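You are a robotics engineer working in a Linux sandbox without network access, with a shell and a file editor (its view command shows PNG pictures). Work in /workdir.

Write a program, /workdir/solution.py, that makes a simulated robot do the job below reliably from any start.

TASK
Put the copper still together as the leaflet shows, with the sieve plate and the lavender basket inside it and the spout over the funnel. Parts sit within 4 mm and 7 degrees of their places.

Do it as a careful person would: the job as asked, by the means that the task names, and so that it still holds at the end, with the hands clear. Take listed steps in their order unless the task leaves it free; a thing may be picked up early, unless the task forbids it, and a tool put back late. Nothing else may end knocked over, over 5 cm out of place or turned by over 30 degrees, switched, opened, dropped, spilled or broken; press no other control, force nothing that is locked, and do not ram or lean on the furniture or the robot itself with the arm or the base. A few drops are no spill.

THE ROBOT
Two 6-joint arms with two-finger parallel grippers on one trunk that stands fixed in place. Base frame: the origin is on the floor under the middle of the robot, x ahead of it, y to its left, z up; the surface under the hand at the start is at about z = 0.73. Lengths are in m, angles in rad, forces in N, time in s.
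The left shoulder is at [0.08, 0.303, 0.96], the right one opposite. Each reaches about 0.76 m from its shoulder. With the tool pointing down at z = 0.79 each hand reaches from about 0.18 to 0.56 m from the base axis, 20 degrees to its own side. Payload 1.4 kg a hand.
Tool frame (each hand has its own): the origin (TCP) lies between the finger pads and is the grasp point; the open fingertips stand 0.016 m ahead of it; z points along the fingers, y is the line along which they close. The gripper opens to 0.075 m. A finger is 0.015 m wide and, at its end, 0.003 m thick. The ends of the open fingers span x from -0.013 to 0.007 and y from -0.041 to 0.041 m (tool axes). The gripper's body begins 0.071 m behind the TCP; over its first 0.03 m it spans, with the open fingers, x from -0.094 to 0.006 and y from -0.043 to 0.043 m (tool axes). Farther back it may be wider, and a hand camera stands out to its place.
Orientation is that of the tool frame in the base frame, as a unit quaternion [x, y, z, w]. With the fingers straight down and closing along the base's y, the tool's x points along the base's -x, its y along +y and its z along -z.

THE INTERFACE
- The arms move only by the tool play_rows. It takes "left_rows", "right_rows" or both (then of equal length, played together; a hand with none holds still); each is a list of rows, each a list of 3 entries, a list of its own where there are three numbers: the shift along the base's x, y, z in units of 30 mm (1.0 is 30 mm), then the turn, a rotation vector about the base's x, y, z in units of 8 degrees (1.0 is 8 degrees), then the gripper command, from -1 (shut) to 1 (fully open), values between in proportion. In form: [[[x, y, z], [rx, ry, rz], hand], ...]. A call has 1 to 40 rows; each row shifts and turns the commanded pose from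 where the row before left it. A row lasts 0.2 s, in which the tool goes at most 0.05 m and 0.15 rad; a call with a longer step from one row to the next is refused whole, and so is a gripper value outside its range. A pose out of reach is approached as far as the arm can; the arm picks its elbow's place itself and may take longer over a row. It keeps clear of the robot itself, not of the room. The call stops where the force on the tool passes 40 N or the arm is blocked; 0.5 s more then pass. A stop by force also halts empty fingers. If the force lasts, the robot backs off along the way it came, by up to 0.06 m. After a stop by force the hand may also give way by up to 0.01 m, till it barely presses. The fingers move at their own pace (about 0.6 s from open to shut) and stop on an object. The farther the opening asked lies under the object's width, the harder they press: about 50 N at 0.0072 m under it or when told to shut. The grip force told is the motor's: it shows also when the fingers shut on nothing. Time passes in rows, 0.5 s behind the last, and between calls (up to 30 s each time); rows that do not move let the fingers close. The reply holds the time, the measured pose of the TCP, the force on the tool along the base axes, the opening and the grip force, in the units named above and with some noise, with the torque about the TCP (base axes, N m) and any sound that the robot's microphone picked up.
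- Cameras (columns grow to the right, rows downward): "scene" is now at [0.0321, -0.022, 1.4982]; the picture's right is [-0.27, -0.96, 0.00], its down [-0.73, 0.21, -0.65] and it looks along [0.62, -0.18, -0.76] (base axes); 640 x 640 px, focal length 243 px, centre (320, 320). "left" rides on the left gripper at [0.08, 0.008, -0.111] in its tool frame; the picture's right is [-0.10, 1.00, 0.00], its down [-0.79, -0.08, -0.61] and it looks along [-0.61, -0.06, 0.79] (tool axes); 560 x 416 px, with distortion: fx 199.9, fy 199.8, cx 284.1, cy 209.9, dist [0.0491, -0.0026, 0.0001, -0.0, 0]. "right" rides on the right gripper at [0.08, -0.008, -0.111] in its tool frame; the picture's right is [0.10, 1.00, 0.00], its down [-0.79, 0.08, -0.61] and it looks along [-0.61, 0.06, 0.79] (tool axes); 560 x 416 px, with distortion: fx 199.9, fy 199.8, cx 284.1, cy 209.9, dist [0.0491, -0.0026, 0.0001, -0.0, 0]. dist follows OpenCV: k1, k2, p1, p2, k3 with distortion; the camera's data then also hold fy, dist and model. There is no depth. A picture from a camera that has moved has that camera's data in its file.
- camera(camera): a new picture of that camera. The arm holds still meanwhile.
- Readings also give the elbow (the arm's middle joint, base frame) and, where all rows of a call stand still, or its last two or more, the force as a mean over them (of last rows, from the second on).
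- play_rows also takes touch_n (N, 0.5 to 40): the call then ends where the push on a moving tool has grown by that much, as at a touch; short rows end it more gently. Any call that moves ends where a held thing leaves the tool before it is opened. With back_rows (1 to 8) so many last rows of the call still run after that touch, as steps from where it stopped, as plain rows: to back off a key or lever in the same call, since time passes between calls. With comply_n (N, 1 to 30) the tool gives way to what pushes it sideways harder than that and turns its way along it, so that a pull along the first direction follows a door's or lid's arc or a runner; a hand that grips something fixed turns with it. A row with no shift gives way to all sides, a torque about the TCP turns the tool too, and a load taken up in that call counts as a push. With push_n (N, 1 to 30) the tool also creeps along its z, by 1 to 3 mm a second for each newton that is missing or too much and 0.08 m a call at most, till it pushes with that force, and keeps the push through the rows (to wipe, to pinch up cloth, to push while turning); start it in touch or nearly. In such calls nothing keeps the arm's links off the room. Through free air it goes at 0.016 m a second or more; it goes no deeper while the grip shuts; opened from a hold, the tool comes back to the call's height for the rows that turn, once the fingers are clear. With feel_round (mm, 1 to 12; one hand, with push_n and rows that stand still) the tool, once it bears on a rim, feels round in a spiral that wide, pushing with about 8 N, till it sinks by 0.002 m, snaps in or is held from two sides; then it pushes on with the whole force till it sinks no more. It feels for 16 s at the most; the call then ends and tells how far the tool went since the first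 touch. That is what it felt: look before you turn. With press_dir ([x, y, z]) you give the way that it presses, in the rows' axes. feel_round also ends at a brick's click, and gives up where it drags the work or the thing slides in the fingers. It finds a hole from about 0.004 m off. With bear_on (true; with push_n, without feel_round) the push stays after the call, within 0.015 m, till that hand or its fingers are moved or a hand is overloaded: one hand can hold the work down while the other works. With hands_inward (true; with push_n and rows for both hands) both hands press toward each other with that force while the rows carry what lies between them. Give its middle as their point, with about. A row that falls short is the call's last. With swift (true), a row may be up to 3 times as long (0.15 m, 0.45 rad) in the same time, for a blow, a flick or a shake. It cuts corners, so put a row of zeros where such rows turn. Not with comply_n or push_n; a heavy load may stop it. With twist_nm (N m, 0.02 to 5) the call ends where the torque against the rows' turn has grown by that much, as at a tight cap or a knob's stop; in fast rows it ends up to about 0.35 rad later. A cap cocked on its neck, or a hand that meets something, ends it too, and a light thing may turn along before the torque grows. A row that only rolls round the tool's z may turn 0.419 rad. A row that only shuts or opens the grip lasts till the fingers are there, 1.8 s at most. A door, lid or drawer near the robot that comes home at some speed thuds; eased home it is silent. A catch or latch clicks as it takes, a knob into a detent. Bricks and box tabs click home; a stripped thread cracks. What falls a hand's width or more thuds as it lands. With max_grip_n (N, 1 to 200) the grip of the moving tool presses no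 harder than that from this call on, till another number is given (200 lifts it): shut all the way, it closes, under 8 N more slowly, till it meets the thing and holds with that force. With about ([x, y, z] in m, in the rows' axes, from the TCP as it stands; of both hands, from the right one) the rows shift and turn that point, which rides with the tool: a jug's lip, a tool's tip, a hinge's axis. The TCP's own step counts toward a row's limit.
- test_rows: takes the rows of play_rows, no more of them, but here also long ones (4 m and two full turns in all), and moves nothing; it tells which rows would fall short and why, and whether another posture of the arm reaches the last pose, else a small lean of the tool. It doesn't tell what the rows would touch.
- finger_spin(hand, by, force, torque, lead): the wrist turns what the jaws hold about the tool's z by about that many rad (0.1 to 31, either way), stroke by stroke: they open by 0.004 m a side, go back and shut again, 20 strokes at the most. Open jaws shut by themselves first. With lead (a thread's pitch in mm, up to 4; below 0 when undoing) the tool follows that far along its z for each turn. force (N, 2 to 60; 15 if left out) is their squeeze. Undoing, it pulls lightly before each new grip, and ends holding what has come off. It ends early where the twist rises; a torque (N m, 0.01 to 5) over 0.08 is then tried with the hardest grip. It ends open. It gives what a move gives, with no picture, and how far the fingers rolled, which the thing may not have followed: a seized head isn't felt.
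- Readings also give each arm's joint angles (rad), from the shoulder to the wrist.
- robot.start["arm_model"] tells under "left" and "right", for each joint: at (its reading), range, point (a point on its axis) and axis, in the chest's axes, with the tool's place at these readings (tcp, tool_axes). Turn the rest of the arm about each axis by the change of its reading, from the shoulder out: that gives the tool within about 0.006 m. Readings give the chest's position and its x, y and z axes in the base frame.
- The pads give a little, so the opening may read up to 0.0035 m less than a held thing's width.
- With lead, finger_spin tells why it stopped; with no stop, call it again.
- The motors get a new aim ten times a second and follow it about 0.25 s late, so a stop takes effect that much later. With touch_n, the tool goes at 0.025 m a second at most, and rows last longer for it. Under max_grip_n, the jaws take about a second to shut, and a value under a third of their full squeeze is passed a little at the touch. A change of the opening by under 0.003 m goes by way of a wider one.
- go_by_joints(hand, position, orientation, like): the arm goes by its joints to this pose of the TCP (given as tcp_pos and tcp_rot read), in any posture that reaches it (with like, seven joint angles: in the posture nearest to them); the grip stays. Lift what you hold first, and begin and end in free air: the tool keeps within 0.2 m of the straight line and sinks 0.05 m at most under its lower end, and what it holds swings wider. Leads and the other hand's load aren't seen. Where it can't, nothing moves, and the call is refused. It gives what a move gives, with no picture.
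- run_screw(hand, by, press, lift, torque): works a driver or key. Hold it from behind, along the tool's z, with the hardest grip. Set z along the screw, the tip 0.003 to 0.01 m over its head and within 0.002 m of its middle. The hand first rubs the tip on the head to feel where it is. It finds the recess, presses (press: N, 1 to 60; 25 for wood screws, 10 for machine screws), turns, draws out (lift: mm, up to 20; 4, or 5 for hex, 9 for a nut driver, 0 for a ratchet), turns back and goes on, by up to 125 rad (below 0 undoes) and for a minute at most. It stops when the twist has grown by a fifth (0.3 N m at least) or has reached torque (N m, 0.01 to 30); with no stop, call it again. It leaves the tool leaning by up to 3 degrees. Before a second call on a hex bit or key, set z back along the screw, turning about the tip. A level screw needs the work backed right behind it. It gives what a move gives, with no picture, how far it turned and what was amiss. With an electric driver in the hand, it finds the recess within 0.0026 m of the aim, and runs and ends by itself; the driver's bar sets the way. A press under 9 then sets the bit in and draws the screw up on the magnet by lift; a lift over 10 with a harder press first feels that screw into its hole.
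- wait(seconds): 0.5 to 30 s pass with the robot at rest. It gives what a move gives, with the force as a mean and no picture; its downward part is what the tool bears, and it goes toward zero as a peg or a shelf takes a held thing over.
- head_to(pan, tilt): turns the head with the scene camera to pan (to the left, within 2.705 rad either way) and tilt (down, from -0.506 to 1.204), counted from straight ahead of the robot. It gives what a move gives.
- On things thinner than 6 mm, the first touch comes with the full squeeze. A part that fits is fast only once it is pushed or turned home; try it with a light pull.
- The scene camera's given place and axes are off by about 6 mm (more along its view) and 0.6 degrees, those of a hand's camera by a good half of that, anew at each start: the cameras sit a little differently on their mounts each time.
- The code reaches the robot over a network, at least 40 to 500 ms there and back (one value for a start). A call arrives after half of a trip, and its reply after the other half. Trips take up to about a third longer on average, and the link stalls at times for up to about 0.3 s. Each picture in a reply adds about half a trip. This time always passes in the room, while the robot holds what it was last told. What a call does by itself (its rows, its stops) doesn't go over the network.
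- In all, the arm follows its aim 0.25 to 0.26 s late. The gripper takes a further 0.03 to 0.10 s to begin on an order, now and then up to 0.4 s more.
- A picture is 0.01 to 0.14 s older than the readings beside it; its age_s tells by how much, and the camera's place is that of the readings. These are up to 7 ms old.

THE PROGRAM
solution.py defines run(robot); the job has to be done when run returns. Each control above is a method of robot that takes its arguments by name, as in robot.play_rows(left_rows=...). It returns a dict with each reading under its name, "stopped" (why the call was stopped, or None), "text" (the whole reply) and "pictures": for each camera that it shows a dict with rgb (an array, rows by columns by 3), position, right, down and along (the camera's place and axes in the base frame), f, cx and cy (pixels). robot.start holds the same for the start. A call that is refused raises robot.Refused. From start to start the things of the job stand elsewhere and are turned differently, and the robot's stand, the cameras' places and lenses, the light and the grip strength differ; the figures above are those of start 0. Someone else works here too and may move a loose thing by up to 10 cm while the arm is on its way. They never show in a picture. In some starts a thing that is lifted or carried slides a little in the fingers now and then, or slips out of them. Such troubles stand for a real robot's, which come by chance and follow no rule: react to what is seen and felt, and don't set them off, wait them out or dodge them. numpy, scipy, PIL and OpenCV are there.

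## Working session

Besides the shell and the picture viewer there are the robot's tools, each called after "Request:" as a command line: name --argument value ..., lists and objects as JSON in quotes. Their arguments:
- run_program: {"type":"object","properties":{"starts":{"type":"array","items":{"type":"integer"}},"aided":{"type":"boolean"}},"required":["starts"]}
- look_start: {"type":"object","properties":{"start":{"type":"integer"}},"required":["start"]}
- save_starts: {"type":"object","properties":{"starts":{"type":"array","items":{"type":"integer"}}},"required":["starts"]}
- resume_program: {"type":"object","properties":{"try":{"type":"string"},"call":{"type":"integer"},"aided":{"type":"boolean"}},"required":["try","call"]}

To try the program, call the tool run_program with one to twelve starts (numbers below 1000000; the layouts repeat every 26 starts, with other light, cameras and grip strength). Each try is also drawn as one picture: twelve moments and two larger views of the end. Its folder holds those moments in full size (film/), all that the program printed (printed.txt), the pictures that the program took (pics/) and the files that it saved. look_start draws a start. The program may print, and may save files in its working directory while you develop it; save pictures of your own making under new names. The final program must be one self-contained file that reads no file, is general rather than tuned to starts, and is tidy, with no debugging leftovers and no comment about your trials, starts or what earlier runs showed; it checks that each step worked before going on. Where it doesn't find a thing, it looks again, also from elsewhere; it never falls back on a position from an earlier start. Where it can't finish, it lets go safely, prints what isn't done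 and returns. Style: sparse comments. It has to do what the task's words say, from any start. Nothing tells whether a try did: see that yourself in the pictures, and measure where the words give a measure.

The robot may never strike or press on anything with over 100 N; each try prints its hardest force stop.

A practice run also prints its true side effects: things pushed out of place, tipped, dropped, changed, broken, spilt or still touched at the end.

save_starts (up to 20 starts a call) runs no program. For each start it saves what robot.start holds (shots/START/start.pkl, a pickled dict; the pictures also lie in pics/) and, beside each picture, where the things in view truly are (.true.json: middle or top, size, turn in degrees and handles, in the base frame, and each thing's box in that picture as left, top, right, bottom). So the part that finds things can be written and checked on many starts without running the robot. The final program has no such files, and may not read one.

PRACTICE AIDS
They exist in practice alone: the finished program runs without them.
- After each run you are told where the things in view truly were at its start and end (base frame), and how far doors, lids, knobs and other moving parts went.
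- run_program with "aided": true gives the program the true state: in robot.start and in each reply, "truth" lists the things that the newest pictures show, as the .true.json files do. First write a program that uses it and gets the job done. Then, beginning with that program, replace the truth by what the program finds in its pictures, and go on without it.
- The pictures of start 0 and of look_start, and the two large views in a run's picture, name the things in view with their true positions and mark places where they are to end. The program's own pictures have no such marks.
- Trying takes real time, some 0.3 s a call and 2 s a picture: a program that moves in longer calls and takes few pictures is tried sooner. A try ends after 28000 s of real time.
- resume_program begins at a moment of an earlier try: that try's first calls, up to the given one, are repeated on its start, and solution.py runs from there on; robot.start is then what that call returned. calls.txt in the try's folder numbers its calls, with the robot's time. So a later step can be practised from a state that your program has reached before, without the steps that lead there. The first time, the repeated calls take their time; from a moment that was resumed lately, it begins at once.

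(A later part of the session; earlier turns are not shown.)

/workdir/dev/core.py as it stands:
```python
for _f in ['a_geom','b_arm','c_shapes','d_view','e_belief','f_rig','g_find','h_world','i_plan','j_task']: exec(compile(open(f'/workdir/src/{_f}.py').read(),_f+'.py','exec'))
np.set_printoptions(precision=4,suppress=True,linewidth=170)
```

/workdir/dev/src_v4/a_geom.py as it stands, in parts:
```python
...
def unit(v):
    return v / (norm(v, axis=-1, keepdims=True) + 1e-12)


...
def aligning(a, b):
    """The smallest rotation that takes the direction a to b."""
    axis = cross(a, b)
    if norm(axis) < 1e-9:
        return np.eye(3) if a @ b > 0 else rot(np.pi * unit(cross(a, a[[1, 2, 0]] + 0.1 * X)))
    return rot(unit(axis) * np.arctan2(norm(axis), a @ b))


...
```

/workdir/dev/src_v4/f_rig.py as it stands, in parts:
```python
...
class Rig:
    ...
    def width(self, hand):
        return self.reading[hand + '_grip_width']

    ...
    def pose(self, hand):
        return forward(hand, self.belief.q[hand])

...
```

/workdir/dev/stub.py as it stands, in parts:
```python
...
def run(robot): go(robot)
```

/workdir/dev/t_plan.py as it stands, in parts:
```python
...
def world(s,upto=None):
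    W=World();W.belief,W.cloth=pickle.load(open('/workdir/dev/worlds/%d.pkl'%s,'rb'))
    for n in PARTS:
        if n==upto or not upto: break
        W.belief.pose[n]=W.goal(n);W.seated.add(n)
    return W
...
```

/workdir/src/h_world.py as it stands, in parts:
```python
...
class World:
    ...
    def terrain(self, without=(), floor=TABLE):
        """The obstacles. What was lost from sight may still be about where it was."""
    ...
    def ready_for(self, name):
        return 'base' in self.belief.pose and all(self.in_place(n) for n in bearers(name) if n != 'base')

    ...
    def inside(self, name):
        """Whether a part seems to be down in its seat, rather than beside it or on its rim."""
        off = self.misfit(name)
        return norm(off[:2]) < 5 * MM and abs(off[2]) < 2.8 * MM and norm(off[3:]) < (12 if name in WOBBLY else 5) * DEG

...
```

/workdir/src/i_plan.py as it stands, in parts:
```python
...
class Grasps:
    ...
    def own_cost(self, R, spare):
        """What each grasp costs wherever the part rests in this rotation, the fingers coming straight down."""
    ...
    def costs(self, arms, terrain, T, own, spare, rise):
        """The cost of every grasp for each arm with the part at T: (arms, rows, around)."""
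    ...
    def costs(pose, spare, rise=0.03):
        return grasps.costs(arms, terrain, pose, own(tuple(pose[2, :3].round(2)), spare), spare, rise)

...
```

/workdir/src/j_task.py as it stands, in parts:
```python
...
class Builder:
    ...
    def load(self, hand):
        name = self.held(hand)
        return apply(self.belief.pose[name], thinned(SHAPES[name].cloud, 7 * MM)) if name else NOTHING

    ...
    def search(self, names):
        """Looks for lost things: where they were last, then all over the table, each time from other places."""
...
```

```bash
cd /workdir; grep -n ' swan \| base ' runs/024_start10/notes.txt | cut -c1-230
```

```text
2: 33 flask    inspect   F-1 0 -0 w52 | flas 0.74/63 base 0.63/109 | abs t0 b-t 3.5 7.4 -0.1 t0.0
4: 35 flask    hover     e0.5 -2.6 56.8 r0.3 F0 0 1 w52 | flas 0.76/74 base 0.61/60 | abs t0 b-t 3.4 7.4 -0.1 t0.0
7: 44 flask    lifted    F-0 -2 -0 w33 | flas 0.69/76 base 0.42/13 | abs t1 b-t 3.6 8.0 0.9 t0.2
8: 46 flask    over      e-1.4 -4.1 35.7 r0.3 F-1 1 -1 w33 | flas 0.71/75 base 0.69/343 | true -2 -102 58 t0 b-t 2.6 0.9 0.9 t0.3
9: 48 flask    near      e2.0 0.5 27.8 r0.5 F-0 -1 0 w33 | flas 0.71/75 base 0.70/337 | true 2 -98 50 t0 b-t 1.7 1.5 0.9 t0.5
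10: 52 flask    near      e0.7 1.0 16.7 r0.5 F1 -0 0 w33 | flas 0.71/75 base 0.70/333 | true 1 -97 39 t0 b-t 1.5 1.0 0.9 t0.4
14: 58 flask    down      e0.2 0.8 0.5 r0.1 F-0 1 2 w33 | flas 0.60/51 base 0.71/328 | true 1 -97 23 t0 b-t 1.3 0.7 0.6 t0.1
15: 62 flask    left      F-1 0 -0 w55 | flas 0.69/56 base 0.71/379 | true 0 -97 23 t0 b-t 2.7 1.0 0.2 t1.2
16: 64 flask    inspect   F0 -1 -1 w55 | flas 0.71/46 base 0.69/175 | true 0 -97 23 t0 b-t 2.4 1.0 0.7 t0.9
19: 66 pillar   inspect   F1 -0 1 w37 | pill 0.66/48 base 0.72/260 | abs t0 b-t 0.9 6.3 0.3 t0.0
21: 68 pillar   hover     e-0.4 0.2 70.7 r0.3 F1 0 0 w37 | pill 0.66/54 base 0.72/246 | abs t0 b-t 1.1 6.2 0.1 t0.0
22: 73 pillar   at grasp  e-1.4 -0.8 6.5 r0.6 F-0 0 2 w37 | pill 0.63/83 base 0.73/160 | abs t0 b-t 1.3 6.2 0.2 t0.0
24: 78 pillar   lifted    F0 1 -0 w17 | pill 0.65/103 base 0.75/215 | abs t1 b-t 2.0 6.1 -0.1 t0.6
25: 80 pillar   over      e0.8 -3.0 39.7 r1.0 F-1 1 -0 w17 | pill 0.66/101 base 0.72/341 | true 0 -38 71 t0 b-t 1.6 0.4 0.7 t0.5 LOW bucket 0.26/71
26: 82 pillar   near      e0.5 -0.9 30.9 r3.1 F-1 0 -0 w17 | pill 0.68/101 base 0.71/334 | true 1 -35 63 t3 b-t 1.6 0.7 -0.1 t3.1 LOW bucket 0.33/71
27: 86 pillar   near      e-2.0 -2.9 21.0 r3.8 F0 0 0 w17 | pill 0.67/99 base 0.68/343 | true -1 -36 53 t3 b-t 1.4 0.1 0.0 t3.8
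30: 99 pillar   down      e-0.3 -0.0 -0.1 r1.3 F2 -1 2 w17 | pill 0.67/83 base 0.72/315 | true 0 -35 32 t1 b-t 0.9 0.6 -0.1 t1.2 LOW bucket 0.23/47
31:103 pillar   left      F-0 1 -1 w39 | pill 0.77/57 base 0.73/337 | true 0 -35 32 t0 b-t -0.2 0.2 -0.1 t0.3
32:105 pillar   inspect   F1 -0 -0 w39 | pill 0.68/90 base 0.70/224 | true 0 -35 32 t0 b-t 0.4 0.2 0.2 t0.1
38:111 burner   inspect   F-0 -1 1 w48 | burn 0.56/65 base 0.75/248 | abs t0 b-t -5.7 5.4 -0.2 t0.0
40:113 burner   hover     e0.2 0.3 49.2 r0.2 F1 -1 -0 w48 | burn 0.59/93 base 0.79/195 | abs t0 b-t -5.6 5.2 -0.1 t0.0
41:117 burner   at grasp  e-0.1 0.2 7.1 r0.3 F0 -1 1 w48 | burn 0.65/111 base 0.77/136 | abs t0 b-t -5.5 5.2 -0.1 t0.0
43:122 burner   lifted    F0 0 -1 w29 | burn 0.58/94 base 0.82/167 | abs t0 b-t -4.9 5.9 0.1 t0.4
45:124 burner   over      e-0.8 3.3 32.1 r0.3 F-2 0 1 w29 | burn 0.49/94 base 0.71/201 | true -1 88 53 t0 b-t -1.6 0.2 0.1 t0.3
46:126 burner   near      e-0.9 0.8 28.0 r0.4 F-1 -1 0 w29 | burn 0.51/94 base 0.69/196 | true -2 86 50 t0 b-t -0.5 -0.3 -1.0 t0.4
47:130 burner   near      e1.3 -0.6 16.6 r0.4 F-0 1 -0 w29 | burn 0.55/94 base 0.69/188 | true 1 84 38 t0 b-t -1.4 0.3 -0.4 t0.2
51:136 burner   down      e0.7 -1.0 0.0 r0.6 F0 0 2 w29 | burn 0.49/78 base 0.66/175 | true 0 84 22 t0 b-t -1.2 -0.0 -1.0 t0.6
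52:140 burner   left      F0 1 -0 w51 | burn 0.60/81 base 0.73/229 | true 0 84 21 t0 b-t -1.9 0.1 -0.1 t2.4
53:142 burner   inspect   F2 0 0 w51 | burn 0.52/64 base 0.69/242 | true 0 84 21 t0 b-t -2.1 -0.1 0.4 t2.1
80:196 stove    over      e2.7 1.1 59.9 r0.4 F1 0 -1 w58 | stov 0.61/210 base 0.76/143 | true 3 87 89 t0 b-t -2.2 -0.8 -0.1 t0.4
81:198 stove    near      e1.5 0.1 32.0 r0.7 F-0 1 -0 w58 | stov 0.60/210 base 0.76/156 | true 1 85 61 t1 b-t -1.4 0.1 -0.0 t0.7
82:203 stove    near      e0.4 -0.1 14.1 r0.2 F-0 0 -1 w58 | stov 0.56/210 base 0.78/143 | true 1 85 43 t0 b-t -2.3 -0.1 0.0 t0.2
85:209 stove    down      e-0.5 0.0 0.1 r0.2 F-2 -0 1 w58 | stov 0.57/173 base 0.79/148 | true -1 85 29 t0 b-t -1.3 -0.0 0.0 t0.2
86:213 stove    left      F-0 -1 -1 w75 | stov 0.63/184 base 0.77/129 | true 0 85 29 t0 b-t -1.9 0.1 -0.1 t0.3
87:215 stove    inspect   F-1 -1 -0 w75 | stov 0.57/150 base 0.76/216 | true 0 85 29 t0 b-t -2.0 0.1 -0.0 t0.5
105:252 stove    inspect   F-1 0 0 w75 | stov 0.62/140 base 0.73/212 | true 0 85 29 t0 b-t -1.7 0.1 -0.3 t0.5
106:254 stove    inspect   F-1 -0 0 w75 | stov 0.70/136 base 0.66/189 | true 0 85 29 t0 b-t -2.1 -0.1 0.1 t0.4
211:490 swan     plan right c5.3 lean 30 30 True
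212:492 swan     inspect   F-0 1 -1 w36 | swan 0.71/192 | abs t0 b-t 2.8 11.0 0.5 t0.3
213:492 swan     fault 100.56
214:494 swan     hover     e-1.0 -5.8 38.8 r1.0 F-1 0 -0 w36 | swan 0.65/152 helm 0.70/42 | abs t0 b-t 2.5 11.2 0.4 t0.3
215:498 swan     at grasp  e-0.4 0.7 7.7 r0.3 F1 0 -0 w36 | swan 0.67/165 helm 0.73/37 | abs t0 b-t 2.5 11.4 0.4 t0.3
216:501 swan     shut 17.3 of 18.0 e0.0 0.5 -2.4 r0.3
217:503 swan     lifted    F-1 0 -0 w17 | swan 0.69/167 helm 0.71/45 | abs t1 b-t 3.7 11.4 -0.8 t0.8
218:504 base     SETBACK the swan slipped out of the fingers
219:507 swan     search    F1 -0 0 w30 | helm 0.78/21
220:509 swan     search    F-1 0 0 w30 | 
221:511 swan     search    F-0 -0 -1 w30 | 
222:511 swan     found {} 
223:532 swan     found {'swan': (np.float64(0.4130886637247549), np.float64(0.4493430124752566), 0.38)}
224:532 base     SETBACK no way to take the swan
225:534 swan     inspect   F-3 2 -0 w30 | swan 0.55/132 | abs t114 b-t 2.9 10.3 -1.3 t114.7
226:536 swan     inspect   F-1 0 -1 w30 | swan 0.51/96 helm 0.65/16 | abs t114 b-t 1.9 10.7 -0.7 t114.5
227:536 swan     fault 97.64
228:536 base     SETBACK no way to take the swan
229:538 swan     inspect   F0 1 -0 w30 | swan 0.47/99 helm 0.69/20 | abs t114 b-t 2.1 10.9 -0.9 t113.9
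230:540 swan     inspect   F-1 -0 0 w30 | swan 0.53/134 | abs t114 b-t 2.1 10.7 -0.7 t113.6
231:540 swan     fault 97.67
232:540 base     SETBACK no way to take the swan
233:542 swan     inspect   F-2 -0 0 w30 | swan 0.53/132 | abs t114 b-t 2.4 10.2 -0.9 t113.6
234:544 swan     inspect   F-1 1 -1 w30 | swan 0.41/190 | abs t114 b-t 2.3 11.1 -0.3 t114.0
235:546 swan     inspect   F1 -0 0 w30 | swan 0.54/101 helm 0.69/21 | abs t114 b-t 2.5 10.9 -0.7 t114.0
236:546 swan     fault 97.68
237:546 base     SETBACK no way to take the swan
238:548 swan     inspect   F0 -0 -1 w30 | swan 0.50/102 helm 0.73/21 | abs t114 b-t 2.6 11.0 -1.1 t114.4
239:550 swan     inspect   F4 0 -0 w30 | swan 0.52/138 | abs t114 b-t 2.1 10.6 -0.7 t114.0
240:550 swan     fault 97.72
241:550 base     SETBACK no way to take the swan
242:552 swan     inspect   F1 -1 0 w30 | swan 0.56/131 | abs t114 b-t 2.4 10.1 -1.1 t113.3
243:554 swan     inspect   F-0 1 0 w30 | swan 0.45/187 | abs t114 b-t 2.3 11.0 -0.6 t113.7
244:556 swan     inspect   F1 -1 -0 w30 | swan 0.49/102 helm 0.72/20 | abs t114 b-t 2.5 10.8 -1.0 t113.9
245:556 swan     fault 97.75
246:556 base     SETBACK no way to take the swan
247:558 swan     inspect   F2 -2 -0 w30 | swan 0.52/104 helm 0.76/22 | abs t114 b-t 3.2 11.5 -1.6 t114.5
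248:560 swan     inspect   F-2 -1 -0 w30 | swan 0.52/134 | abs t114 b-t 2.3 10.8 -0.8 t114.2
249:560 swan     fault 97.70
250:560 base     SETBACK no way to take the swan
251:562 swan     inspect   F1 0 1 w30 | swan 0.51/134 | abs t114 b-t 2.3 9.9 -1.0 t113.5
252:564 swan     inspect   F1 1 0 w30 | swan 0.41/186 | abs t114 b-t 2.1 11.0 -0.3 t114.0
253:566 swan     inspect   F0 0 1 w30 | swan 0.51/102 helm 0.68/17 | abs t114 b-t 2.3 10.8 -0.7 t114.1
254:566 swan     fault 97.69
255:566 base     SETBACK no way to take the swan
```

```bash
cd /workdir; cat src/c_shapes.py; ls runs/024_start10/ | head -5; ls runs/024_start10/film
```

```text
# ---------------------------------------------------------------- the kit (mm)

class Part:
    """A shape, where it belongs on its parent, how many ways round it fits (0: any) and where fingers can pinch it."""

    def __init__(self, parent, seat, ways, grips, *pieces):
        self.parent, self.seat, self.ways, self.shape = parent, np.array(seat) * MM, ways, Shape(*pieces)
        self.grips = [(np.array(a if np.ndim(a) else (0, 0, a)) * MM, np.array(b if np.ndim(b) else (0, 0, b)) * MM, w * MM)
                      for a, b, w in grips]


# A grip is a stretch of an axis and the width round it. The parts are listed in the leaflet's order.
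PARTS = {
    'flask': Part('base', (97, 0, 10), 0, [(2, 27.5, 34), (38, 48, 17)],
                  Lathe([(0, 0, BLUE), (15.8, 0), (17, 1.3), (17, 27.7), (8.5, 38), (8.5, 48), (0, 48)])),
    'pillar': Part('base', (35, 0, 4), 4, [(35, 78, 18)], box((-9, 9), (-9, 9), (0, 78), PINE)),
    'burner': Part('base', (-85, 0, 16), 0, [(1, 17.5, 30)],
                   Lathe([(0, 0, BRASS), (14, 0), (15, 1), (15, 17.5), (12, 20.7), (7, 22), (7, 26), (2.8, 26, WHITE),
                          (2.8, 31), (0, 31)])),
    'funnel': Part('flask', (0, 0, 36), 0, [(21.6, 30, 34)],
                   Lathe([(2.5, 0, WHITE), (4.3, 0), (4.3, 9.4), (17, 21.6), (17, 30), (15.2, 30), (15.2, 23),
                          (2.5, 10.9), (2.5, 0.01)])),
    'stove': Part('base', (-85, 0, 16), 0, [(26, 48, 58)],
                  Lathe([(26.5, 0, BLACK), (29, 0), (29, 48), (26.5, 48), (26.5, 0.01)])),
    'bucket': Part('pillar', (0, 0, 68), 1, [(32, 69, 56.6)],
                   Lathe([(0, 10, COPPER), (28.3, 10), (28.3, 68.7), (27.5, 70), (26.2, 70), (25.8, 68), (25.8, 12.5),
                          (0, 12.5)], vague=[6]),
                   box((-19, 19), (-19, 19), (0, 10), BRASS),
                   Tube([(28, 0, 20), (59.5, 0, 19), (62, 0, 16.5), (62, 0, 9)], 3, BRASS)),
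    'boiler': Part('stove', (0, 0, 42), 0, [(56, 70, 42)],
                   Lathe([(0, 0, COPPER), (23.7, 0), (24.6, 1.9), (29.5, 5.6), (34.3, 13.1), (36.3, 24.1),
                          (36.6, 26.7, BRASS), (37.3, 28), (36.6, 29.3, COPPER), (34.8, 41.4), (27.4, 50.8), (21, 56),
                          (21, 70), (18.6, 70), (18.6, 56), (0, 56)], vague=[13, 14])),
    'coil': Part('bucket', (0, 0, 12.5), 0, [(65, 78, 18), (20, 42, 48)],
                 Lathe([(0, 0, COPPER), (23.6, 0), (24.9, 1.2), (24.9, 3), (24, 4), (24, 42), (18, 42), (18, 3), (4.3, 3),
                        (4.3, 65), (9, 65), (9, 78), (6.6, 78), (5.2, 75), (5.2, 68), (0, 68)], vague=[4, 5, 6, 7, 8])),
    'sieve': Part('boiler', (0, 0, 53.5), 0, [(16.4, 26, 12)],
                  Lathe([(0, 0, STEEL), (17, 0), (17, 2), (2.4, 2, BRASS), (2.4, 16.4), (6, 16.4), (6, 25.5), (5, 26.5),
                         (0, 26.5)])),
    'column': Part('boiler', (0, 0, 62), 0, [(22, 52, 42)],
                   Lathe([(13, 0, COPPER), (16.8, 0), (16.8, 8), (21, 8), (21, 43.5, BRASS), (21.6, 45), (21.6, 47.3),
                          (21, 48.7, COPPER), (21, 52), (18.6, 52), (18.6, 25), (13, 25), (13, 0.01)], vague=[10, 11])),
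    'basket': Part('column', (0, 0, 24), 0, [(28, 37.5, 12), (1, 16, 34.4)],
                   Lathe([(0, 0, ANY), (16, 0), (17.2, 1.1), (17.2, 16), (15.8, 15.8, PURPLE), (2.4, 15.2, ANY),
                          (2.4, 28, BRASS), (6, 28), (6, 37), (5, 38), (0, 38)], vague=[5])),
    'helmet': Part('column', (0, 0, 44), 0, [(46, 56, 18)],
                   Lathe([(0, 0, COPPER), (16.8, 0), (16.8, 8), (21, 8), (25.1, 12), (27.8, 19.7), (26.6, 28.1),
                          (20.3, 36.1), (11.8, 41.6), (9, 45.7), (9, 56), (6.6, 56), (5.2, 53), (5.2, 46), (0, 46)])),
    'swan': Part('helmet', (60, 0, -9), 1, [((-60, 0, 76), (-60, 0, 91), 18), ((-20, 0, 85), (0, 0, 82.3), 8.8)],
                 Lathe([(0, 56, COPPER), (4, 56), (4, 65, BRASS), (9, 65), (9, 91), (4.2, 91), (4.2, 77.5),
                        (0, 77.5)], at=(-60, 0, 0), vague=[6]),
                 Lathe([(0, 0, COPPER), (4, 0), (4, 9.3, BRASS), (8, 9.3), (8, 16), (0, 16)], at=(60, 0, 0)),
                 Tube([(-52.2, 0, 72.4), (-35.9, 0, 81.8), (-18.5, 0, 84.9), (3.3, 0, 81.6), (22.7, 0, 71.8),
                       (41.1, 0, 55), (53.5, 0, 38.5), (59.3, 0, 25.7), (60, 0, 15)], 4.4, COPPER)),
    'thermometer': Part('swan', (-60, 0, 77.5), 0, [(21, 31, 26)],
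                        Lathe([(0, 0, STEEL), (2.9, 0), (2.9, 21), (13, 21), (13, 31), (12.2, 31, WHITE), (0, 31)])),
}
SHAPES = {name: part.shape for name, part in PARTS.items()} | {
    'base': Shape(box((-145, 145), (-60, 60), (0, 16), WALNUT),
                  Lathe([(16.3, 16, BRASS), (25.3, 16), (25.3, 20), (23.7, 22), (16.3, 22), (16.3, 16.01)], at=(-85, 0, 0)),
                  Mark(circle(97, 0, 18), 16, WALNUT, WALNUT), Mark(rectangle(35, 0, 9.6, 9.6), 16, WALNUT, WALNUT),
                  Mark(rectangle(0, -47, 45, 6.5), 16, WHITE, WALNUT)),
    'boiler board': Shape(box((-100, 100), (-145, 145), (0, 12), PINE)),
    'cooler board': Shape(box((-100, 100), (-145, 145), (0, 16), PINE),
                          Lathe([(0, 16, PINE), (9, 16), (9, 72), (0, 72)], at=(-60, 112, 0))),
    'leaflet': Shape(Hull([(x, y, z) for x in (-210, 210) for y, z in ((-96, 0), (-92, 0), (44, 264), (40, 265))], ANY),
                     step=4 * MM),
    'table': Shape(Hull([(x, y, z) for x, y in rectangle(0, 0, 350, 530) for z in (0, -0.1)], GREY), step=0.05),
}


# ---------------------------------------------------------------- the gripper (mm, tool axes)

def finger(side):
    sections = [(15, -2.6, 6.6, -0.3, 2.6), (-12, -26, 6.9, -0.2, 6.9), (-30.2, -42.3, 7.8, 1.2, 13.3),
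                (-48, -65.7, 8, 2.7, 20.5), (-55, -88.5, 8.1, 2.6, 22.6), (-67, -89, 8.5, 3.5, 22)]
    hulls = [Hull([(x, side * y, s[0]) for s in pair for x in s[1:3] for y in s[3:]], BLACK, crease=-2)
             for pair in zip(sections, sections[1:])]
    for hull in hulls:
        z = hull.corners[hull.ends, 2]
        real = (z[:, 0] != z[:, 1]) | (z[:, 0] > 0)
        hull.ends, hull.faces = hull.ends[real], hull.faces[real]
    return Shape(*hulls)


FINGERS = {side: finger(side) for side in (1, -1)}
PALM = Shape(box((-94, 8), (-60, 60), (-84, -67), BLACK), box((-94, 8), (-46, 46), (-101, -84), BLACK),
             box((-60, -20), (-40, 40), (-70, -60), BLACK),
             Lathe([(0, -200, BLACK), (32, -200), (32, -101), (0, -101)], at=(-44, 0, 0)), step=6 * MM)
CAMERAS = {hand: Shape(Hull(apply(mount, box((-14, 14), (-14, 14), (-27, -1), BLACK).corners) / MM, BLACK),
                       Tube([(-15, 0, -118), apply(mount, -0.015 * Z) / MM], 8, BLACK), step=6 * MM)
           for hand, mount in MOUNT.items()}
LIMB_RADIUS = 0.047
PLATFORM = Shape(box((-170, 168), (-445, 445), (810, 842), BLACK), step=0.05)


def limbs(hand, q):
    """Centres of the spheres that cover an arm from its upper arm to its wrist."""
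    points, axes, _ = chain(hand, q)
    shoulder, elbow, pitch, wrist = (points[..., k, :] for k in (1, 2, 3, 4))
    return np.stack([shoulder + t * (elbow - shoulder) for t in (0.6, 0.8)]
                    + [elbow + t * (pitch - elbow) for t in np.linspace(0, 1, 6)]
                    + [wrist, wrist + 0.04 * axes[..., 4, :]], -2)
calls.txt
film
film.png
log.pkl
notes.txt
00_0s.png
01_38s.png
02_102s.png
03_145s.png
04_205s.png
05_295s.png
06_377s.png
07_529s.png
08_736s.png
09_915s.png
10_1082s.png
11_1258s.png
```

```bash
cd /workdir; python - <<'E'
import cv2,numpy as np
a=[cv2.imread('runs/024_start10/'+f) for f in ('v534_swan_inspect.jpg','v544_swan_inspect.jpg')]
cv2.imwrite('pics/a.png',cv2.resize(np.hstack(a),None,fx=.7,fy=.7,interpolation=cv2.INTER_AREA))
E
```

```text
(no output)
```

View /workdir/pics/a.png

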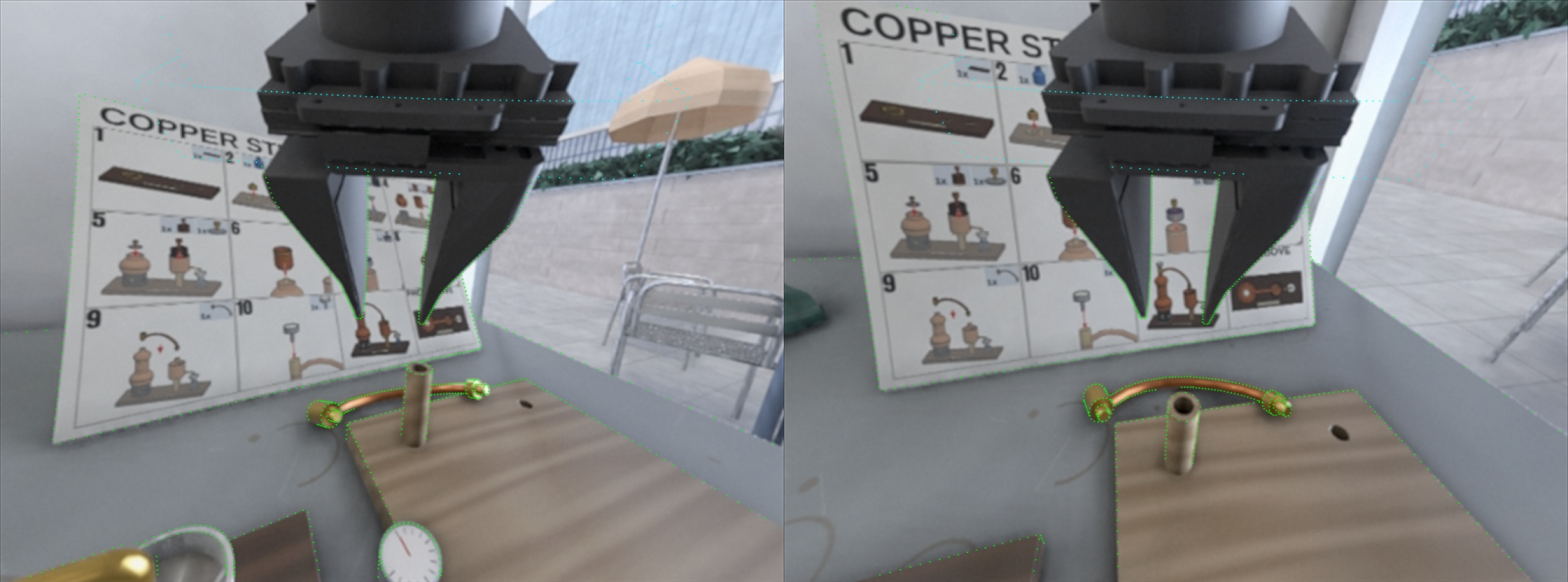

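```bash
cd /workdir; for f in runs/0{16,17,18,19,20,21,22,24}_*/notes.txt; do awk -v f=$f '/slipped out/{n=$6; s=$1; flag=1; printf "%s %s %s :", f, s, n} flag && $2==n && /abs t|true/ && /inspect|search/{match($0,/ t[0-9]+ b-t/); print substr($0,RSTART,RLENGTH); flag=0} END{if(flag)print ""}' $f; done | sed 's/runs.//;s/.notes.txt//'; ls -d runs/0{16,17,18,19,20,21,22,24}_* | wc -l; cat dev/t_att.py
```

```text
016_start2 334 slipped :
019_start0 324 slipped :
019_start12 330 slipped :
019_start13 230 slipped :runs/019_start13/notes.txt 467 slipped :
019_start14 403 slipped :
022_start15 305 slipped :
024_start10 504 slipped :
024_start22 517 slipped :runs/024_start22/notes.txt 573 slipped :
35
from t_plan import *
s=int(sys.argv[1]);rng=np.random.default_rng(s)
for n in [a for a in sys.argv[2:]] or PARTS:
    Rs=[turns(0,a*np.pi/2) for a in (1,-1)] if n=='swan' else [turns(1,a*DEG) for a in rest_tilts(n)]
    for R in Rs:
        W=world(s,n);spots=W.free_spots(n,W.terrain([n]));spot=spots[rng.integers(len(spots))]
        W.belief.pose[n]=standing(n,turns(2,rng.uniform(0,6.3))@R,spot)
        print(s,'t%.0f'%(tilt_of(R)/DEG),spot[:2].round(2),chain_(W,n,True,5),flush=True)awk: fatal: cannot open file `runs/017_*/notes.txt' for reading: No such file or directory
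awk: fatal: cannot open file `runs/018_*/notes.txt' for reading: No such file or directory
awk: fatal: cannot open file `runs/020_*/notes.txt' for reading: No such file or directory
awk: fatal: cannot open file `runs/021_*/notes.txt' for reading: No such file or directory
```

```bash
cd /workdir; cat src/a_geom.py
```

```text
"""Assembles the copper still: model-based vision, self-calibration, regrasp planning and guarded insertion."""
import collections
import functools
import itertools

import cv2
import numpy as np
from scipy.sparse.csgraph import dijkstra
from scipy.spatial import ConvexHull

cv2.setNumThreads(1)
MM, DEG = 1e-3, np.pi / 180
X, Y, Z = np.eye(3)
TABLE = 0.73
norm = np.linalg.norm


# ---------------------------------------------------------------- geometry

def rot(vector):
    return cv2.Rodrigues(np.asarray(vector, float))[0]


def rotvec(R):
    axis = np.array([R[2, 1] - R[1, 2], R[0, 2] - R[2, 0], R[1, 0] - R[0, 1]]) / 2
    sine, cosine = norm(axis), (R[0, 0] + R[1, 1] + R[2, 2] - 1) / 2
    if sine < 1e-6:
        return axis if cosine > 0 else cv2.Rodrigues(np.ascontiguousarray(R[:3, :3]))[0].ravel()
    return axis * np.arctan2(sine, cosine) / sine


def turns(axis, angles):
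    """Rotation matrices about the x, y or z axis (0, 1, 2) for an array of angles."""
    c, s = np.cos(angles), np.sin(angles)
    i, j = (axis + 1) % 3, (axis + 2) % 3
    R = np.zeros(np.shape(angles) + (3, 3))
    R[..., axis, axis], R[..., i, i], R[..., j, j], R[..., i, j], R[..., j, i] = 1, c, c, -s, s
    return R


def frame(p=(0, 0, 0), R=np.eye(3)):
    T = np.zeros(np.broadcast_shapes(np.shape(p)[:-1], np.shape(R)[:-2]) + (4, 4))
    T[..., :3, :3], T[..., :3, 3], T[..., 3, 3] = R, p, 1
    return T


def flat(x, y, z, yaw=0.0):
    return frame((x, y, z), turns(2, yaw))


def inv(T):
    R = np.swapaxes(T[..., :3, :3], -1, -2)
    return frame(-(R @ T[..., :3, 3:])[..., 0], R)


def apply(T, points):
    return points @ np.swapaxes(T[..., :3, :3], -1, -2) + (T[..., None, :3, 3] if T.ndim > 2 else T[:3, 3])


def shifted(T, by):
    return frame(T[..., :3, 3] + by, T[..., :3, :3])


def nudged(T, twist):
    return frame(T[:3, 3] + twist[:3], rot(twist[3:]) @ T[:3, :3])


def difference(A, B):
    return np.r_[A[:3, 3] - B[:3, 3], rotvec(A[:3, :3] @ B[:3, :3].T)]


def unit(v):
    return v / (norm(v, axis=-1, keepdims=True) + 1e-12)


def cross(a, b):
    return a[..., [1, 2, 0]] * b[..., [2, 0, 1]] - a[..., [2, 0, 1]] * b[..., [1, 2, 0]]


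def dot(a, b):
    return np.einsum('...i,...i->...', a, b)


def skew(v):
    return np.array([[0, -v[2], v[1]], [v[2], 0, -v[0]], [-v[1], v[0], 0]])


def lever(p):
    """Turns a twist about the point p into a twist about the origin."""
    A = np.eye(6)
    A[:3, 3:] = skew(p)
    return A


def aligning(a, b):
    """The smallest rotation that takes the direction a to b."""
    axis = cross(a, b)
    if norm(axis) < 1e-9:
        return np.eye(3) if a @ b > 0 else rot(np.pi * unit(cross(a, a[[1, 2, 0]] + 0.1 * X)))
    return rot(unit(axis) * np.arctan2(norm(axis), a @ b))


def tilt_of(T):
    return np.arccos(np.clip(T[..., 2, 2], -1, 1))


def yaw_of(T):
    return np.arctan2(T[..., 1, 0] - T[..., 0, 1], T[..., 0, 0] + T[..., 1, 1])


def wrap(angle, period=2 * np.pi):
    return (angle + period / 2) % period - period / 2


def spread(lengths, step):
    """Evenly spaced samples on several curves: the curve of each sample and its fraction along it."""
    counts = np.ceil(np.asarray(lengths) / step).astype(int)
    which = np.repeat(np.arange(len(counts)), counts)
    return which, (np.arange(len(which)) - (np.cumsum(counts) - counts)[which] + 0.5) / counts[which]


def segment_distance(points, a, b):
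    """Distances from points (..., n, 3) to segments (..., m, 3), as (..., n, m)."""
    d, p = (b - a)[..., None, :, :], points[..., None, :] - a[..., None, :, :]
    t = np.clip(dot(p, d) / (dot(d, d) + 1e-12), 0, 1)
    return norm(p - t[..., None] * d, axis=-1)


ANY, COPPER, BRASS, BLUE, PURPLE, BLACK, WHITE, STEEL, PINE, WALNUT, GREY, GREEN = range(12)


def edge_rows(point, tangent, side, lift, near, far, tag):
    """Edge samples: place, direction, the side facing away from colour `near`, a way off the surface, colours."""
    rows = np.empty((len(point), 15))
    rows[:, :3], rows[:, 3:6], rows[:, 6:9], rows[:, 9:12] = point, tangent, side, lift
    rows[:, 12], rows[:, 13], rows[:, 14] = near, far, tag
    return rows


class Lathe:
    """A solid of revolution. Profile in mm, from the bottom outwards and up; a third entry changes the colour."""

    def __init__(self, profile, at=(0, 0, 0), vague=()):
        self.at, self.vague = np.array(at) * MM, list(vague)
        self.rz = np.array([p[:2] for p in profile], float) * MM
        self.colour = np.array(list(itertools.accumulate(profile[:-1], lambda c, p: p[2] if p[2:] else c, initial=0))[1:])
        self.length = norm(np.diff(self.rz, axis=0), axis=1)
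        self.along = np.diff(self.rz, axis=0) / self.length[:, None]
        self.normal = self.along[:, ::-1] * (1, -1)
        self.offset = dot(self.normal, self.rz[:-1])

    @staticmethod
    def swept(rz, phi):
        return np.stack([rz[:, 0] * np.cos(phi), rz[:, 0] * np.sin(phi), rz[:, 1]], 1)

    def edges(self, eye, step):
        eye = eye - self.at
        rho, phi0 = np.hypot(*eye[:2]) + 1e-9, np.arctan2(eye[1], eye[0])
        cosine = (self.offset - self.normal[:, 1] * eye[2]) / (self.normal[:, 0] * rho + 1e-12)
        k, t = spread(self.length * (abs(cosine) < 1) * (self.length > 0.4 * step), step)
        phi = phi0 + np.r_[np.arccos(cosine[k]), -np.arccos(cosine[k])]
        k, t = np.tile(k, 2), np.tile(t, 2)
        out = self.swept(self.normal[k], phi)
        flanks = edge_rows(self.swept(self.rz[k] + self.along[k] * (t * self.length[k])[:, None], phi) + self.at,
                           self.swept(self.along[k], phi), out, out, self.colour[k], ANY, k + t)
        radii = self.rz[1:-1, 0].copy()
        radii[[v - 1 for v in self.vague]] = 0
        k, t = spread(2 * np.pi * radii, step)
        phi = phi0 + 2 * np.pi * t
        point = self.swept(self.rz[k + 1], phi)
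        n0, n1 = self.swept(self.normal[k], phi), self.swept(self.normal[k + 1], phi)
        front0, front1 = dot(n0, eye - point) > 0, dot(n1, eye - point) > 0
        c0, c1 = self.colour[k], self.colour[k + 1]
        both = front0 & front1
        keep = (both & ((dot(n0, n1) < 0.6) | (c0 != c1))) | (
            (front0 != front1) & (dot(self.normal[k], self.along[k + 1]) < 0))
        side = np.where(both[:, None], self.swept(self.along[k] + self.along[k + 1], phi), n0 + n1)
        rims = edge_rows(point + self.at, np.stack([-np.sin(phi), np.cos(phi), 0 * phi], 1), side, unit(n0 + n1),
                         np.where(front0, c0, c1), np.where(both, c1, ANY), k + 1)
        return np.vstack([flanks, rims[keep]])

    def hides(self, eye, points):
        o, d = eye - self.at, points - eye
        nr, nz = self.normal.T
        c, dz = self.offset - nz * o[2], nz * d[:, 2:]
        dd, od, oo = dot(d[:, :2], d[:, :2])[:, None], (d[:, :2] @ o[:2])[:, None], o[:2] @ o[:2]
        a, b = nr ** 2 * dd - dz ** 2 + 1e-18, nr ** 2 * od + dz * c
        disc = c * c * dd + 2 * c * dz * od + dz * dz * oo - nr ** 2 * (oo * dd - od * od)
        root = abs(nr) * np.sqrt(np.maximum(disc, 0))
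        t = np.array([-b - root, -b + root]) / a
        r = np.sqrt(np.maximum(oo + t * (2 * od + t * dd), 0)) - self.rz[:-1, 0]
        z = o[2] + t * d[:, 2:] - self.rz[:-1, 1]
        s = r * self.along[:, 0] + z * self.along[:, 1]
        return ((t > 0) & (t < 1) & (s >= 0) & (s <= self.length) & (abs(r * nr + z * nz) < 1e-6)).any((0, 2))

    def cloud(self, step):
        k, t = spread(self.length, step)
        rz = np.vstack([self.rz[k] + self.along[k] * (t * self.length[k])[:, None], self.rz[1:-1]])
        k, t = spread(2 * np.pi * rz[:, 0], step)
        return self.swept(rz[k], 2 * np.pi * t) + self.at


class Hull:
    """A convex solid from its corners in mm."""

    def __init__(self, corners, colour, crease=0.6):
        self.corners, self.colour, self.crease = np.array(corners, float) * MM, colour, crease
        hull = ConvexHull(self.corners)
        self.triangles, planes = hull.simplices, hull.equations
        self.planes = planes[np.unique(planes.round(6), axis=0, return_index=True)[1]]
        pairs = [(f, g) for f, near in enumerate(hull.neighbors) for g in near
                 if f < g and planes[f, :3] @ planes[g, :3] < 0.99999]
        self.ends = np.array([np.intersect1d(*hull.simplices[[f, g]]) for f, g in pairs])
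        self.faces = planes[np.array(pairs), :3]

    def edges(self, eye, step):
        a, b = self.corners[self.ends.T]
        front = dot(self.faces, (eye - a)[:, None]) > 0
        both = front.all(1)
        keep = np.where(both, dot(self.faces[:, 0], self.faces[:, 1]) < self.crease, front.any(1))
        k, t = spread(norm(b - a, axis=1) * keep, step)
        out = unit(self.faces.sum(1))[k]
        side = np.where(both[k, None], (self.faces[:, 1] - self.faces[:, 0])[k], out)
        return edge_rows(a[k] + (b - a)[k] * t[:, None], unit(b - a)[k], side, out, self.colour,
                         np.where(both[k], self.colour, ANY), k + t)

    def hides(self, eye, points):
        rate = (points - eye) @ self.planes[:, :3].T
        t = -(self.planes[:, :3] @ eye + self.planes[:, 3]) / (rate + 1e-15)
        return np.where(rate < 0, t, 0).max(1, initial=0) < np.where(rate >= 0, t, 1).min(1, initial=1)

    def distance(self, points):
        return (points @ self.planes[:, :3].T + self.planes[:, 3]).max(-1)

    def cloud(self, step):
        points = []
        for a, b, c in self.corners[self.triangles]:
            a, b, c = max([(a, b, c), (b, c, a), (c, a, b)], key=lambda t: -norm(t[1] - t[2]))
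            for s in np.linspace(0, 1, int(max(norm(b - a), norm(c - a)) / step) + 2):
                points.append(np.linspace(a + s * (b - a), a + s * (c - a), int(s * norm(b - c) / step) + 2))
        return np.vstack(points)


def box(x, y, z, colour):
    return Hull(list(itertools.product(x, y, z)), colour)


class Tube:
    """A round tube along a path in mm."""

    def __init__(self, path, radius, colour):
        self.path, self.radius, self.colour = np.array(path, float) * MM, radius * MM, colour

    def samples(self, step):
        d = np.diff(self.path, axis=0)
        k, t = spread(norm(d, axis=1), step)
        return self.path[k] + d[k] * t[:, None], unit(d)[k], k + t

    def edges(self, eye, step):
        centre, tangent, tag = self.samples(step)
        out = unit(cross(tangent, eye - centre))
        return np.vstack([edge_rows(centre + s * self.radius * out, tangent, s * out, s * out, self.colour, ANY, tag)
                          for s in (1, -1)])

    def hides(self, eye, points):
        centres = self.samples(0.7 * self.radius)[0]
        return segment_distance(centres, np.broadcast_to(eye, points.shape), points).min(0) < self.radius

    def cloud(self, step):
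        centre, tangent, _ = self.samples(step)
        u = unit(cross(tangent, Y + 0.01 * X))
        v = cross(tangent, u)
        return np.vstack([centre + self.radius * (np.cos(a) * u + np.sin(a) * v) for a in np.arange(8) * np.pi / 4])


class Mark:
    """A closed outline on a level face, anticlockwise in mm: the rim of a hole or a label."""

    def __init__(self, outline, z, inside, outside):
        self.path = np.array([(*p, z) for p in list(outline) + [outline[0]]], float) * MM
        self.colour, self.outside = inside, outside

    def edges(self, eye, step):
        d = np.diff(self.path, axis=0)
        run = np.r_[0, np.cumsum(norm(d, axis=1))]
        place = np.interp(spread(run[-1:], step)[1] * run[-1], run, np.arange(len(run)))
        k = place.astype(int)
        return edge_rows(self.path[k] + d[k] * (place - k)[:, None], unit(d)[k], cross(unit(d)[k], Z), Z,
                         self.colour, self.outside, place)

    def hides(self, eye, points):
        return np.zeros(len(points), bool)

    def cloud(self, step):
        return self.path


def circle(x, y, r):
    return [(x + r * np.cos(a), y + r * np.sin(a)) for a in np.arange(48) * np.pi / 24]


def rectangle(x, y, a, b):
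    return [(x - a, y - b), (x + a, y - b), (x + a, y + b), (x - a, y + b)]


def thinned(points, step):
    return points[np.unique(np.floor(points / step).astype(int), axis=0, return_index=True)[1]]


class Shape:
    def __init__(self, *pieces, step=3 * MM):
        self.pieces, clouds = pieces, [p.cloud(step) for p in pieces]
        self.cloud = thinned(np.vstack(clouds), 0.8 * step)
        self.centre = (self.cloud.min(0) + self.cloud.max(0)) / 2
        self.radius = norm(self.cloud - self.centre, axis=1).max() + step / 2
        self.girth = np.median(np.ptp(self.cloud, axis=0))
        hulls = [ConvexHull(np.vstack([c, c - 0.1 * MM * Z]) if isinstance(p, Mark) else c) for p, c in zip(pieces, clouds)]
        self.hulls, self.planes = [h.points[h.vertices] for h in hulls], [h.equations for h in hulls]
        self.colours = {int(c) for p in pieces for c in np.ravel(p.colour)}

    def distance(self, points):
        """Roughly how far points lie outside the convex pieces."""
        return np.min([(points @ planes[:, :3].T + planes[:, 3]).max(-1) for planes in self.planes], 0)

    def hides(self, eye, points):
        hidden = np.zeros(len(points), bool)
        near = np.flatnonzero(segment_distance(self.centre[None], np.broadcast_to(eye, points.shape), points)[0]
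                              < self.radius)
        if len(near):
            hidden[near] = np.any([p.hides(eye, points[near]) for p in self.pieces], 0)
        return hidden

    def edges(self, eye, step):
        parts = [p.edges(eye, step) for p in self.pieces]
        rows = np.vstack(parts)
        rows[:, 14] += 100 * np.repeat(np.arange(len(parts)), [len(p) for p in parts])
        return rows[~self.hides(eye, rows[:, :3] + 0.25 * MM * rows[:, 9:12])]
```

```bash
cd /workdir; python - <<'E'
import glob,re
for f in sorted(glob.glob('runs/0*/notes.txt')):
    L=open(f).read().split('\n')
    for i,l in enumerate(L):
        m=re.search(r'the (\w+) slipped out',l)
        if m:
            n=m[1];prev=[x for x in L[:i] if x[4:].startswith(n)][-1]
            nxt=[x for x in L[i:] if x[4:].startswith(n) and 'b-t' in x][:1]
            print(f[5:-10],l[:3],n,'after',prev[:3],prev[13:22],'->',re.search(r'\| (abs|true)[^|]*',nxt[0])[0][:40] if nxt else None)
E
grep -n 'def follow' -A22 src/f_rig.py; sed -n 1,48p src/f_rig.py
```

```text
016_start2 334 coil after 333 shut 16.8 -> | abs t0 b-t -1.5 -1.3 -1.4 t0.0
019_start0 324 bucket after 322 shut 56.5 -> | abs t0 b-t 10.7 -6.2 -4.2 t0.0
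019_start12 330 burner after 329 lifted    -> | true 6 87 25 t22 b-t 0.8 0.4 -0.2 t22.
019_start13 230 stove after 228 lifted    -> | abs t0 b-t -7.0 0.3 -0.3 t0.0
019_start13 467 boiler after 465 lifted    -> | abs t5 b-t -6.5 0.4 -0.9 t5.0
019_start14 403 coil after 402 lifted    -> | abs t90 b-t -2.1 -5.4 -0.8 t89.0
022_start15 305 boiler after 303 lifted    -> | abs t10 b-t 4.4 -2.8 -0.1 t10.1
024_start10 504 swan after 503 lifted    -> | abs t114 b-t 2.9 10.3 -1.3 t114.7
024_start22 517 basket after 516 lifted    -> | abs t117 b-t -2.0 -4.6 -1.3 t117.6
024_start22 573 basket after 571 lifted    -> | abs t0 b-t -1.9 -2.6 2.2 t0.0
48:    def follow(self, hand, route, pace=0.035, **options):
49-        """Moves along straight lines in joint space through these readings, easing in and out."""
50-        route = np.array([self.belief.q[hand], *route])
51-        leg, t = spread(abs(np.diff(route, axis=0)).max(1) + 1e-9, 0.004)
52-        poses = forward(hand, np.vstack([route[:1], route[leg] + np.diff(route, axis=0)[leg] * t[:, None], route[-1:]]))
53-        turn = norm(np.diff(poses[:, :3, :3], axis=0), axis=(1, 2)) / np.sqrt(2)
54-        run = np.r_[0, np.cumsum(np.maximum(norm(np.diff(poses[:, :3, 3], axis=0), axis=1) / pace, turn / (3.3 * pace)))]
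55-        speeds = np.minimum(np.arange(int(run[-1]) + 4) + 1, 3)
56-        marks = np.cumsum(np.minimum(speeds, speeds[::-1]))
57-        return self.play(hand, poses[np.searchsorted(run, marks / marks[-1] * run[-1]).clip(0, len(run) - 1)], **options)
58-
59-    def set_opening(self, hand, width, **options):
60-        self.opening[hand] = width
61-        return self.play(hand, [], **options)
62-
63-    def photo(self, camera):
64-        """A hand camera's place is the finer reading of its tool, and shows the offset of the other one."""
65-        view = View(camera, self.robot.camera(camera=camera)['pictures'][camera])
66-        if camera in HANDS:
67-            tool = view.told @ inv(MOUNT[camera])
68-            self.offsets[camera].append(difference(tool, self.read_pose(camera)))
69-            self.belief.advance(camera, inverse(camera, tool)[0])
70-        view.q, view.width = dict(self.belief.q), {hand: self.width(hand) for hand in HANDS}


# ---------------------------------------------------------------- the robot

def from_quaternion(q):
    return rot(2 * np.arctan2(norm(q[:3]), q[3]) * unit(np.array(q[:3], float)))


class Rig:
    """The robot's controls. All moves are relative to the last reading, which also updates the belief."""

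    def __init__(self, robot, belief):
        self.robot, self.belief, self.reading = robot, belief, {}
        self.opening, self.offsets = {hand: OPEN for hand in HANDS}, {hand: [] for hand in HANDS}
        self.take(robot.start)

    def take(self, reply):
        self.reading.update(reply)
        for hand in HANDS:
            offset = np.median(self.offsets[hand] or [np.zeros(6)], axis=0)
            self.belief.advance(hand, inverse(hand, nudged(self.read_pose(hand), offset))[0])
        return reply.get('stopped')

    def read_pose(self, hand):
        return frame(self.reading[hand + '_tcp_pos'], from_quaternion(self.reading[hand + '_tcp_rot']))

    def width(self, hand):
        return self.reading[hand + '_grip_width']

    def push(self, hand):
        return self.reading.get(hand + '_mean force', self.reading[hand + '_contact_force'])[2]

    def pose(self, hand):
        return forward(hand, self.belief.q[hand])

    def play(self, hand, poses, still=2, **options):
        """Leads the hand through poses, one a row. Returns why it was stopped, if it was."""
        poses = [self.pose(hand), *poses]
        steps = [difference(b, a) for a, b in zip(poses, poses[1:])] + [np.zeros(6)] * still
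        grip = float(np.clip(2 * self.opening[hand] / OPEN - 1, -1, 1))
        rows = [[(s[:3] / 0.03).tolist(), (s[3:] / (8 * DEG)).tolist(), grip] for s in steps]
        for first in range(0, len(rows), 40):
            stopped = self.take(self.robot.play_rows(**{hand + '_rows': rows[first:first + 40]}, **options))
            if stopped:
                return stopped
        return None

    def follow(self, hand, route, pace=0.035, **options):
```

```bash
cd /workdir/dev; cat > wr.py <<'E'
from t_plan import *
def recs(run):
    f=open('/workdir/runs/%s/rec.pkl'%run,'rb');R=[]
    while 1:
        try: R.append(pickle.load(f))
        except EOFError: return R
def world_at(run,n):
    r=[r for r in recs(run) if r['n']<=n][-1];W=world(int(run.split('start')[1])%26);B=W.belief
    for k in list(B.pose):
        if k not in r['things']: del B.pose[k]
    for k,T in r['things'].items(): B.pose[k]=T
    for k in PARTS:
        if k in B.pose and W.ready_for(k) and W.inside(k): W.seated.add(k)
    return W
E
python - <<'E'
from wr import *
W=world_at('024_start10',540);B=W.belief;T=B.pose['swan'];print(T.round(3),B.pose['leaflet'].round(3));g=grasps_of('swan');ter=W.terrain(['swan'])
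for spare in (ROOMY,TIGHT):
    own=g.own_cost(aligning(unit(T[2,:3]),Z),spare);c=g.costs([W.arm(h) for h in HANDS],ter,T,own,spare,.03)
    print(np.isfinite(own).sum(),np.isfinite(c).sum(),c.min())
    for k,r,a in np.argwhere(np.isfinite(c))[:10]: print(k,g.width[r],c[k,r,a],(T@g.poses[r,a])[:3,2].round(2))
E
```

```text
[[ 0.25  -0.422  0.871  0.549]
 [-0.959  0.017  0.283 -0.516]
 [-0.134 -0.907 -0.4    0.766]
 [ 0.     0.     0.     1.   ]] [[ 0.085  0.996  0.04   0.76 ]
 [-0.996  0.085 -0.004 -0.465]
 [-0.007 -0.039  0.999  0.73 ]
 [ 0.     0.     0.     1.   ]]
570 0 inf
336 0 inf
```

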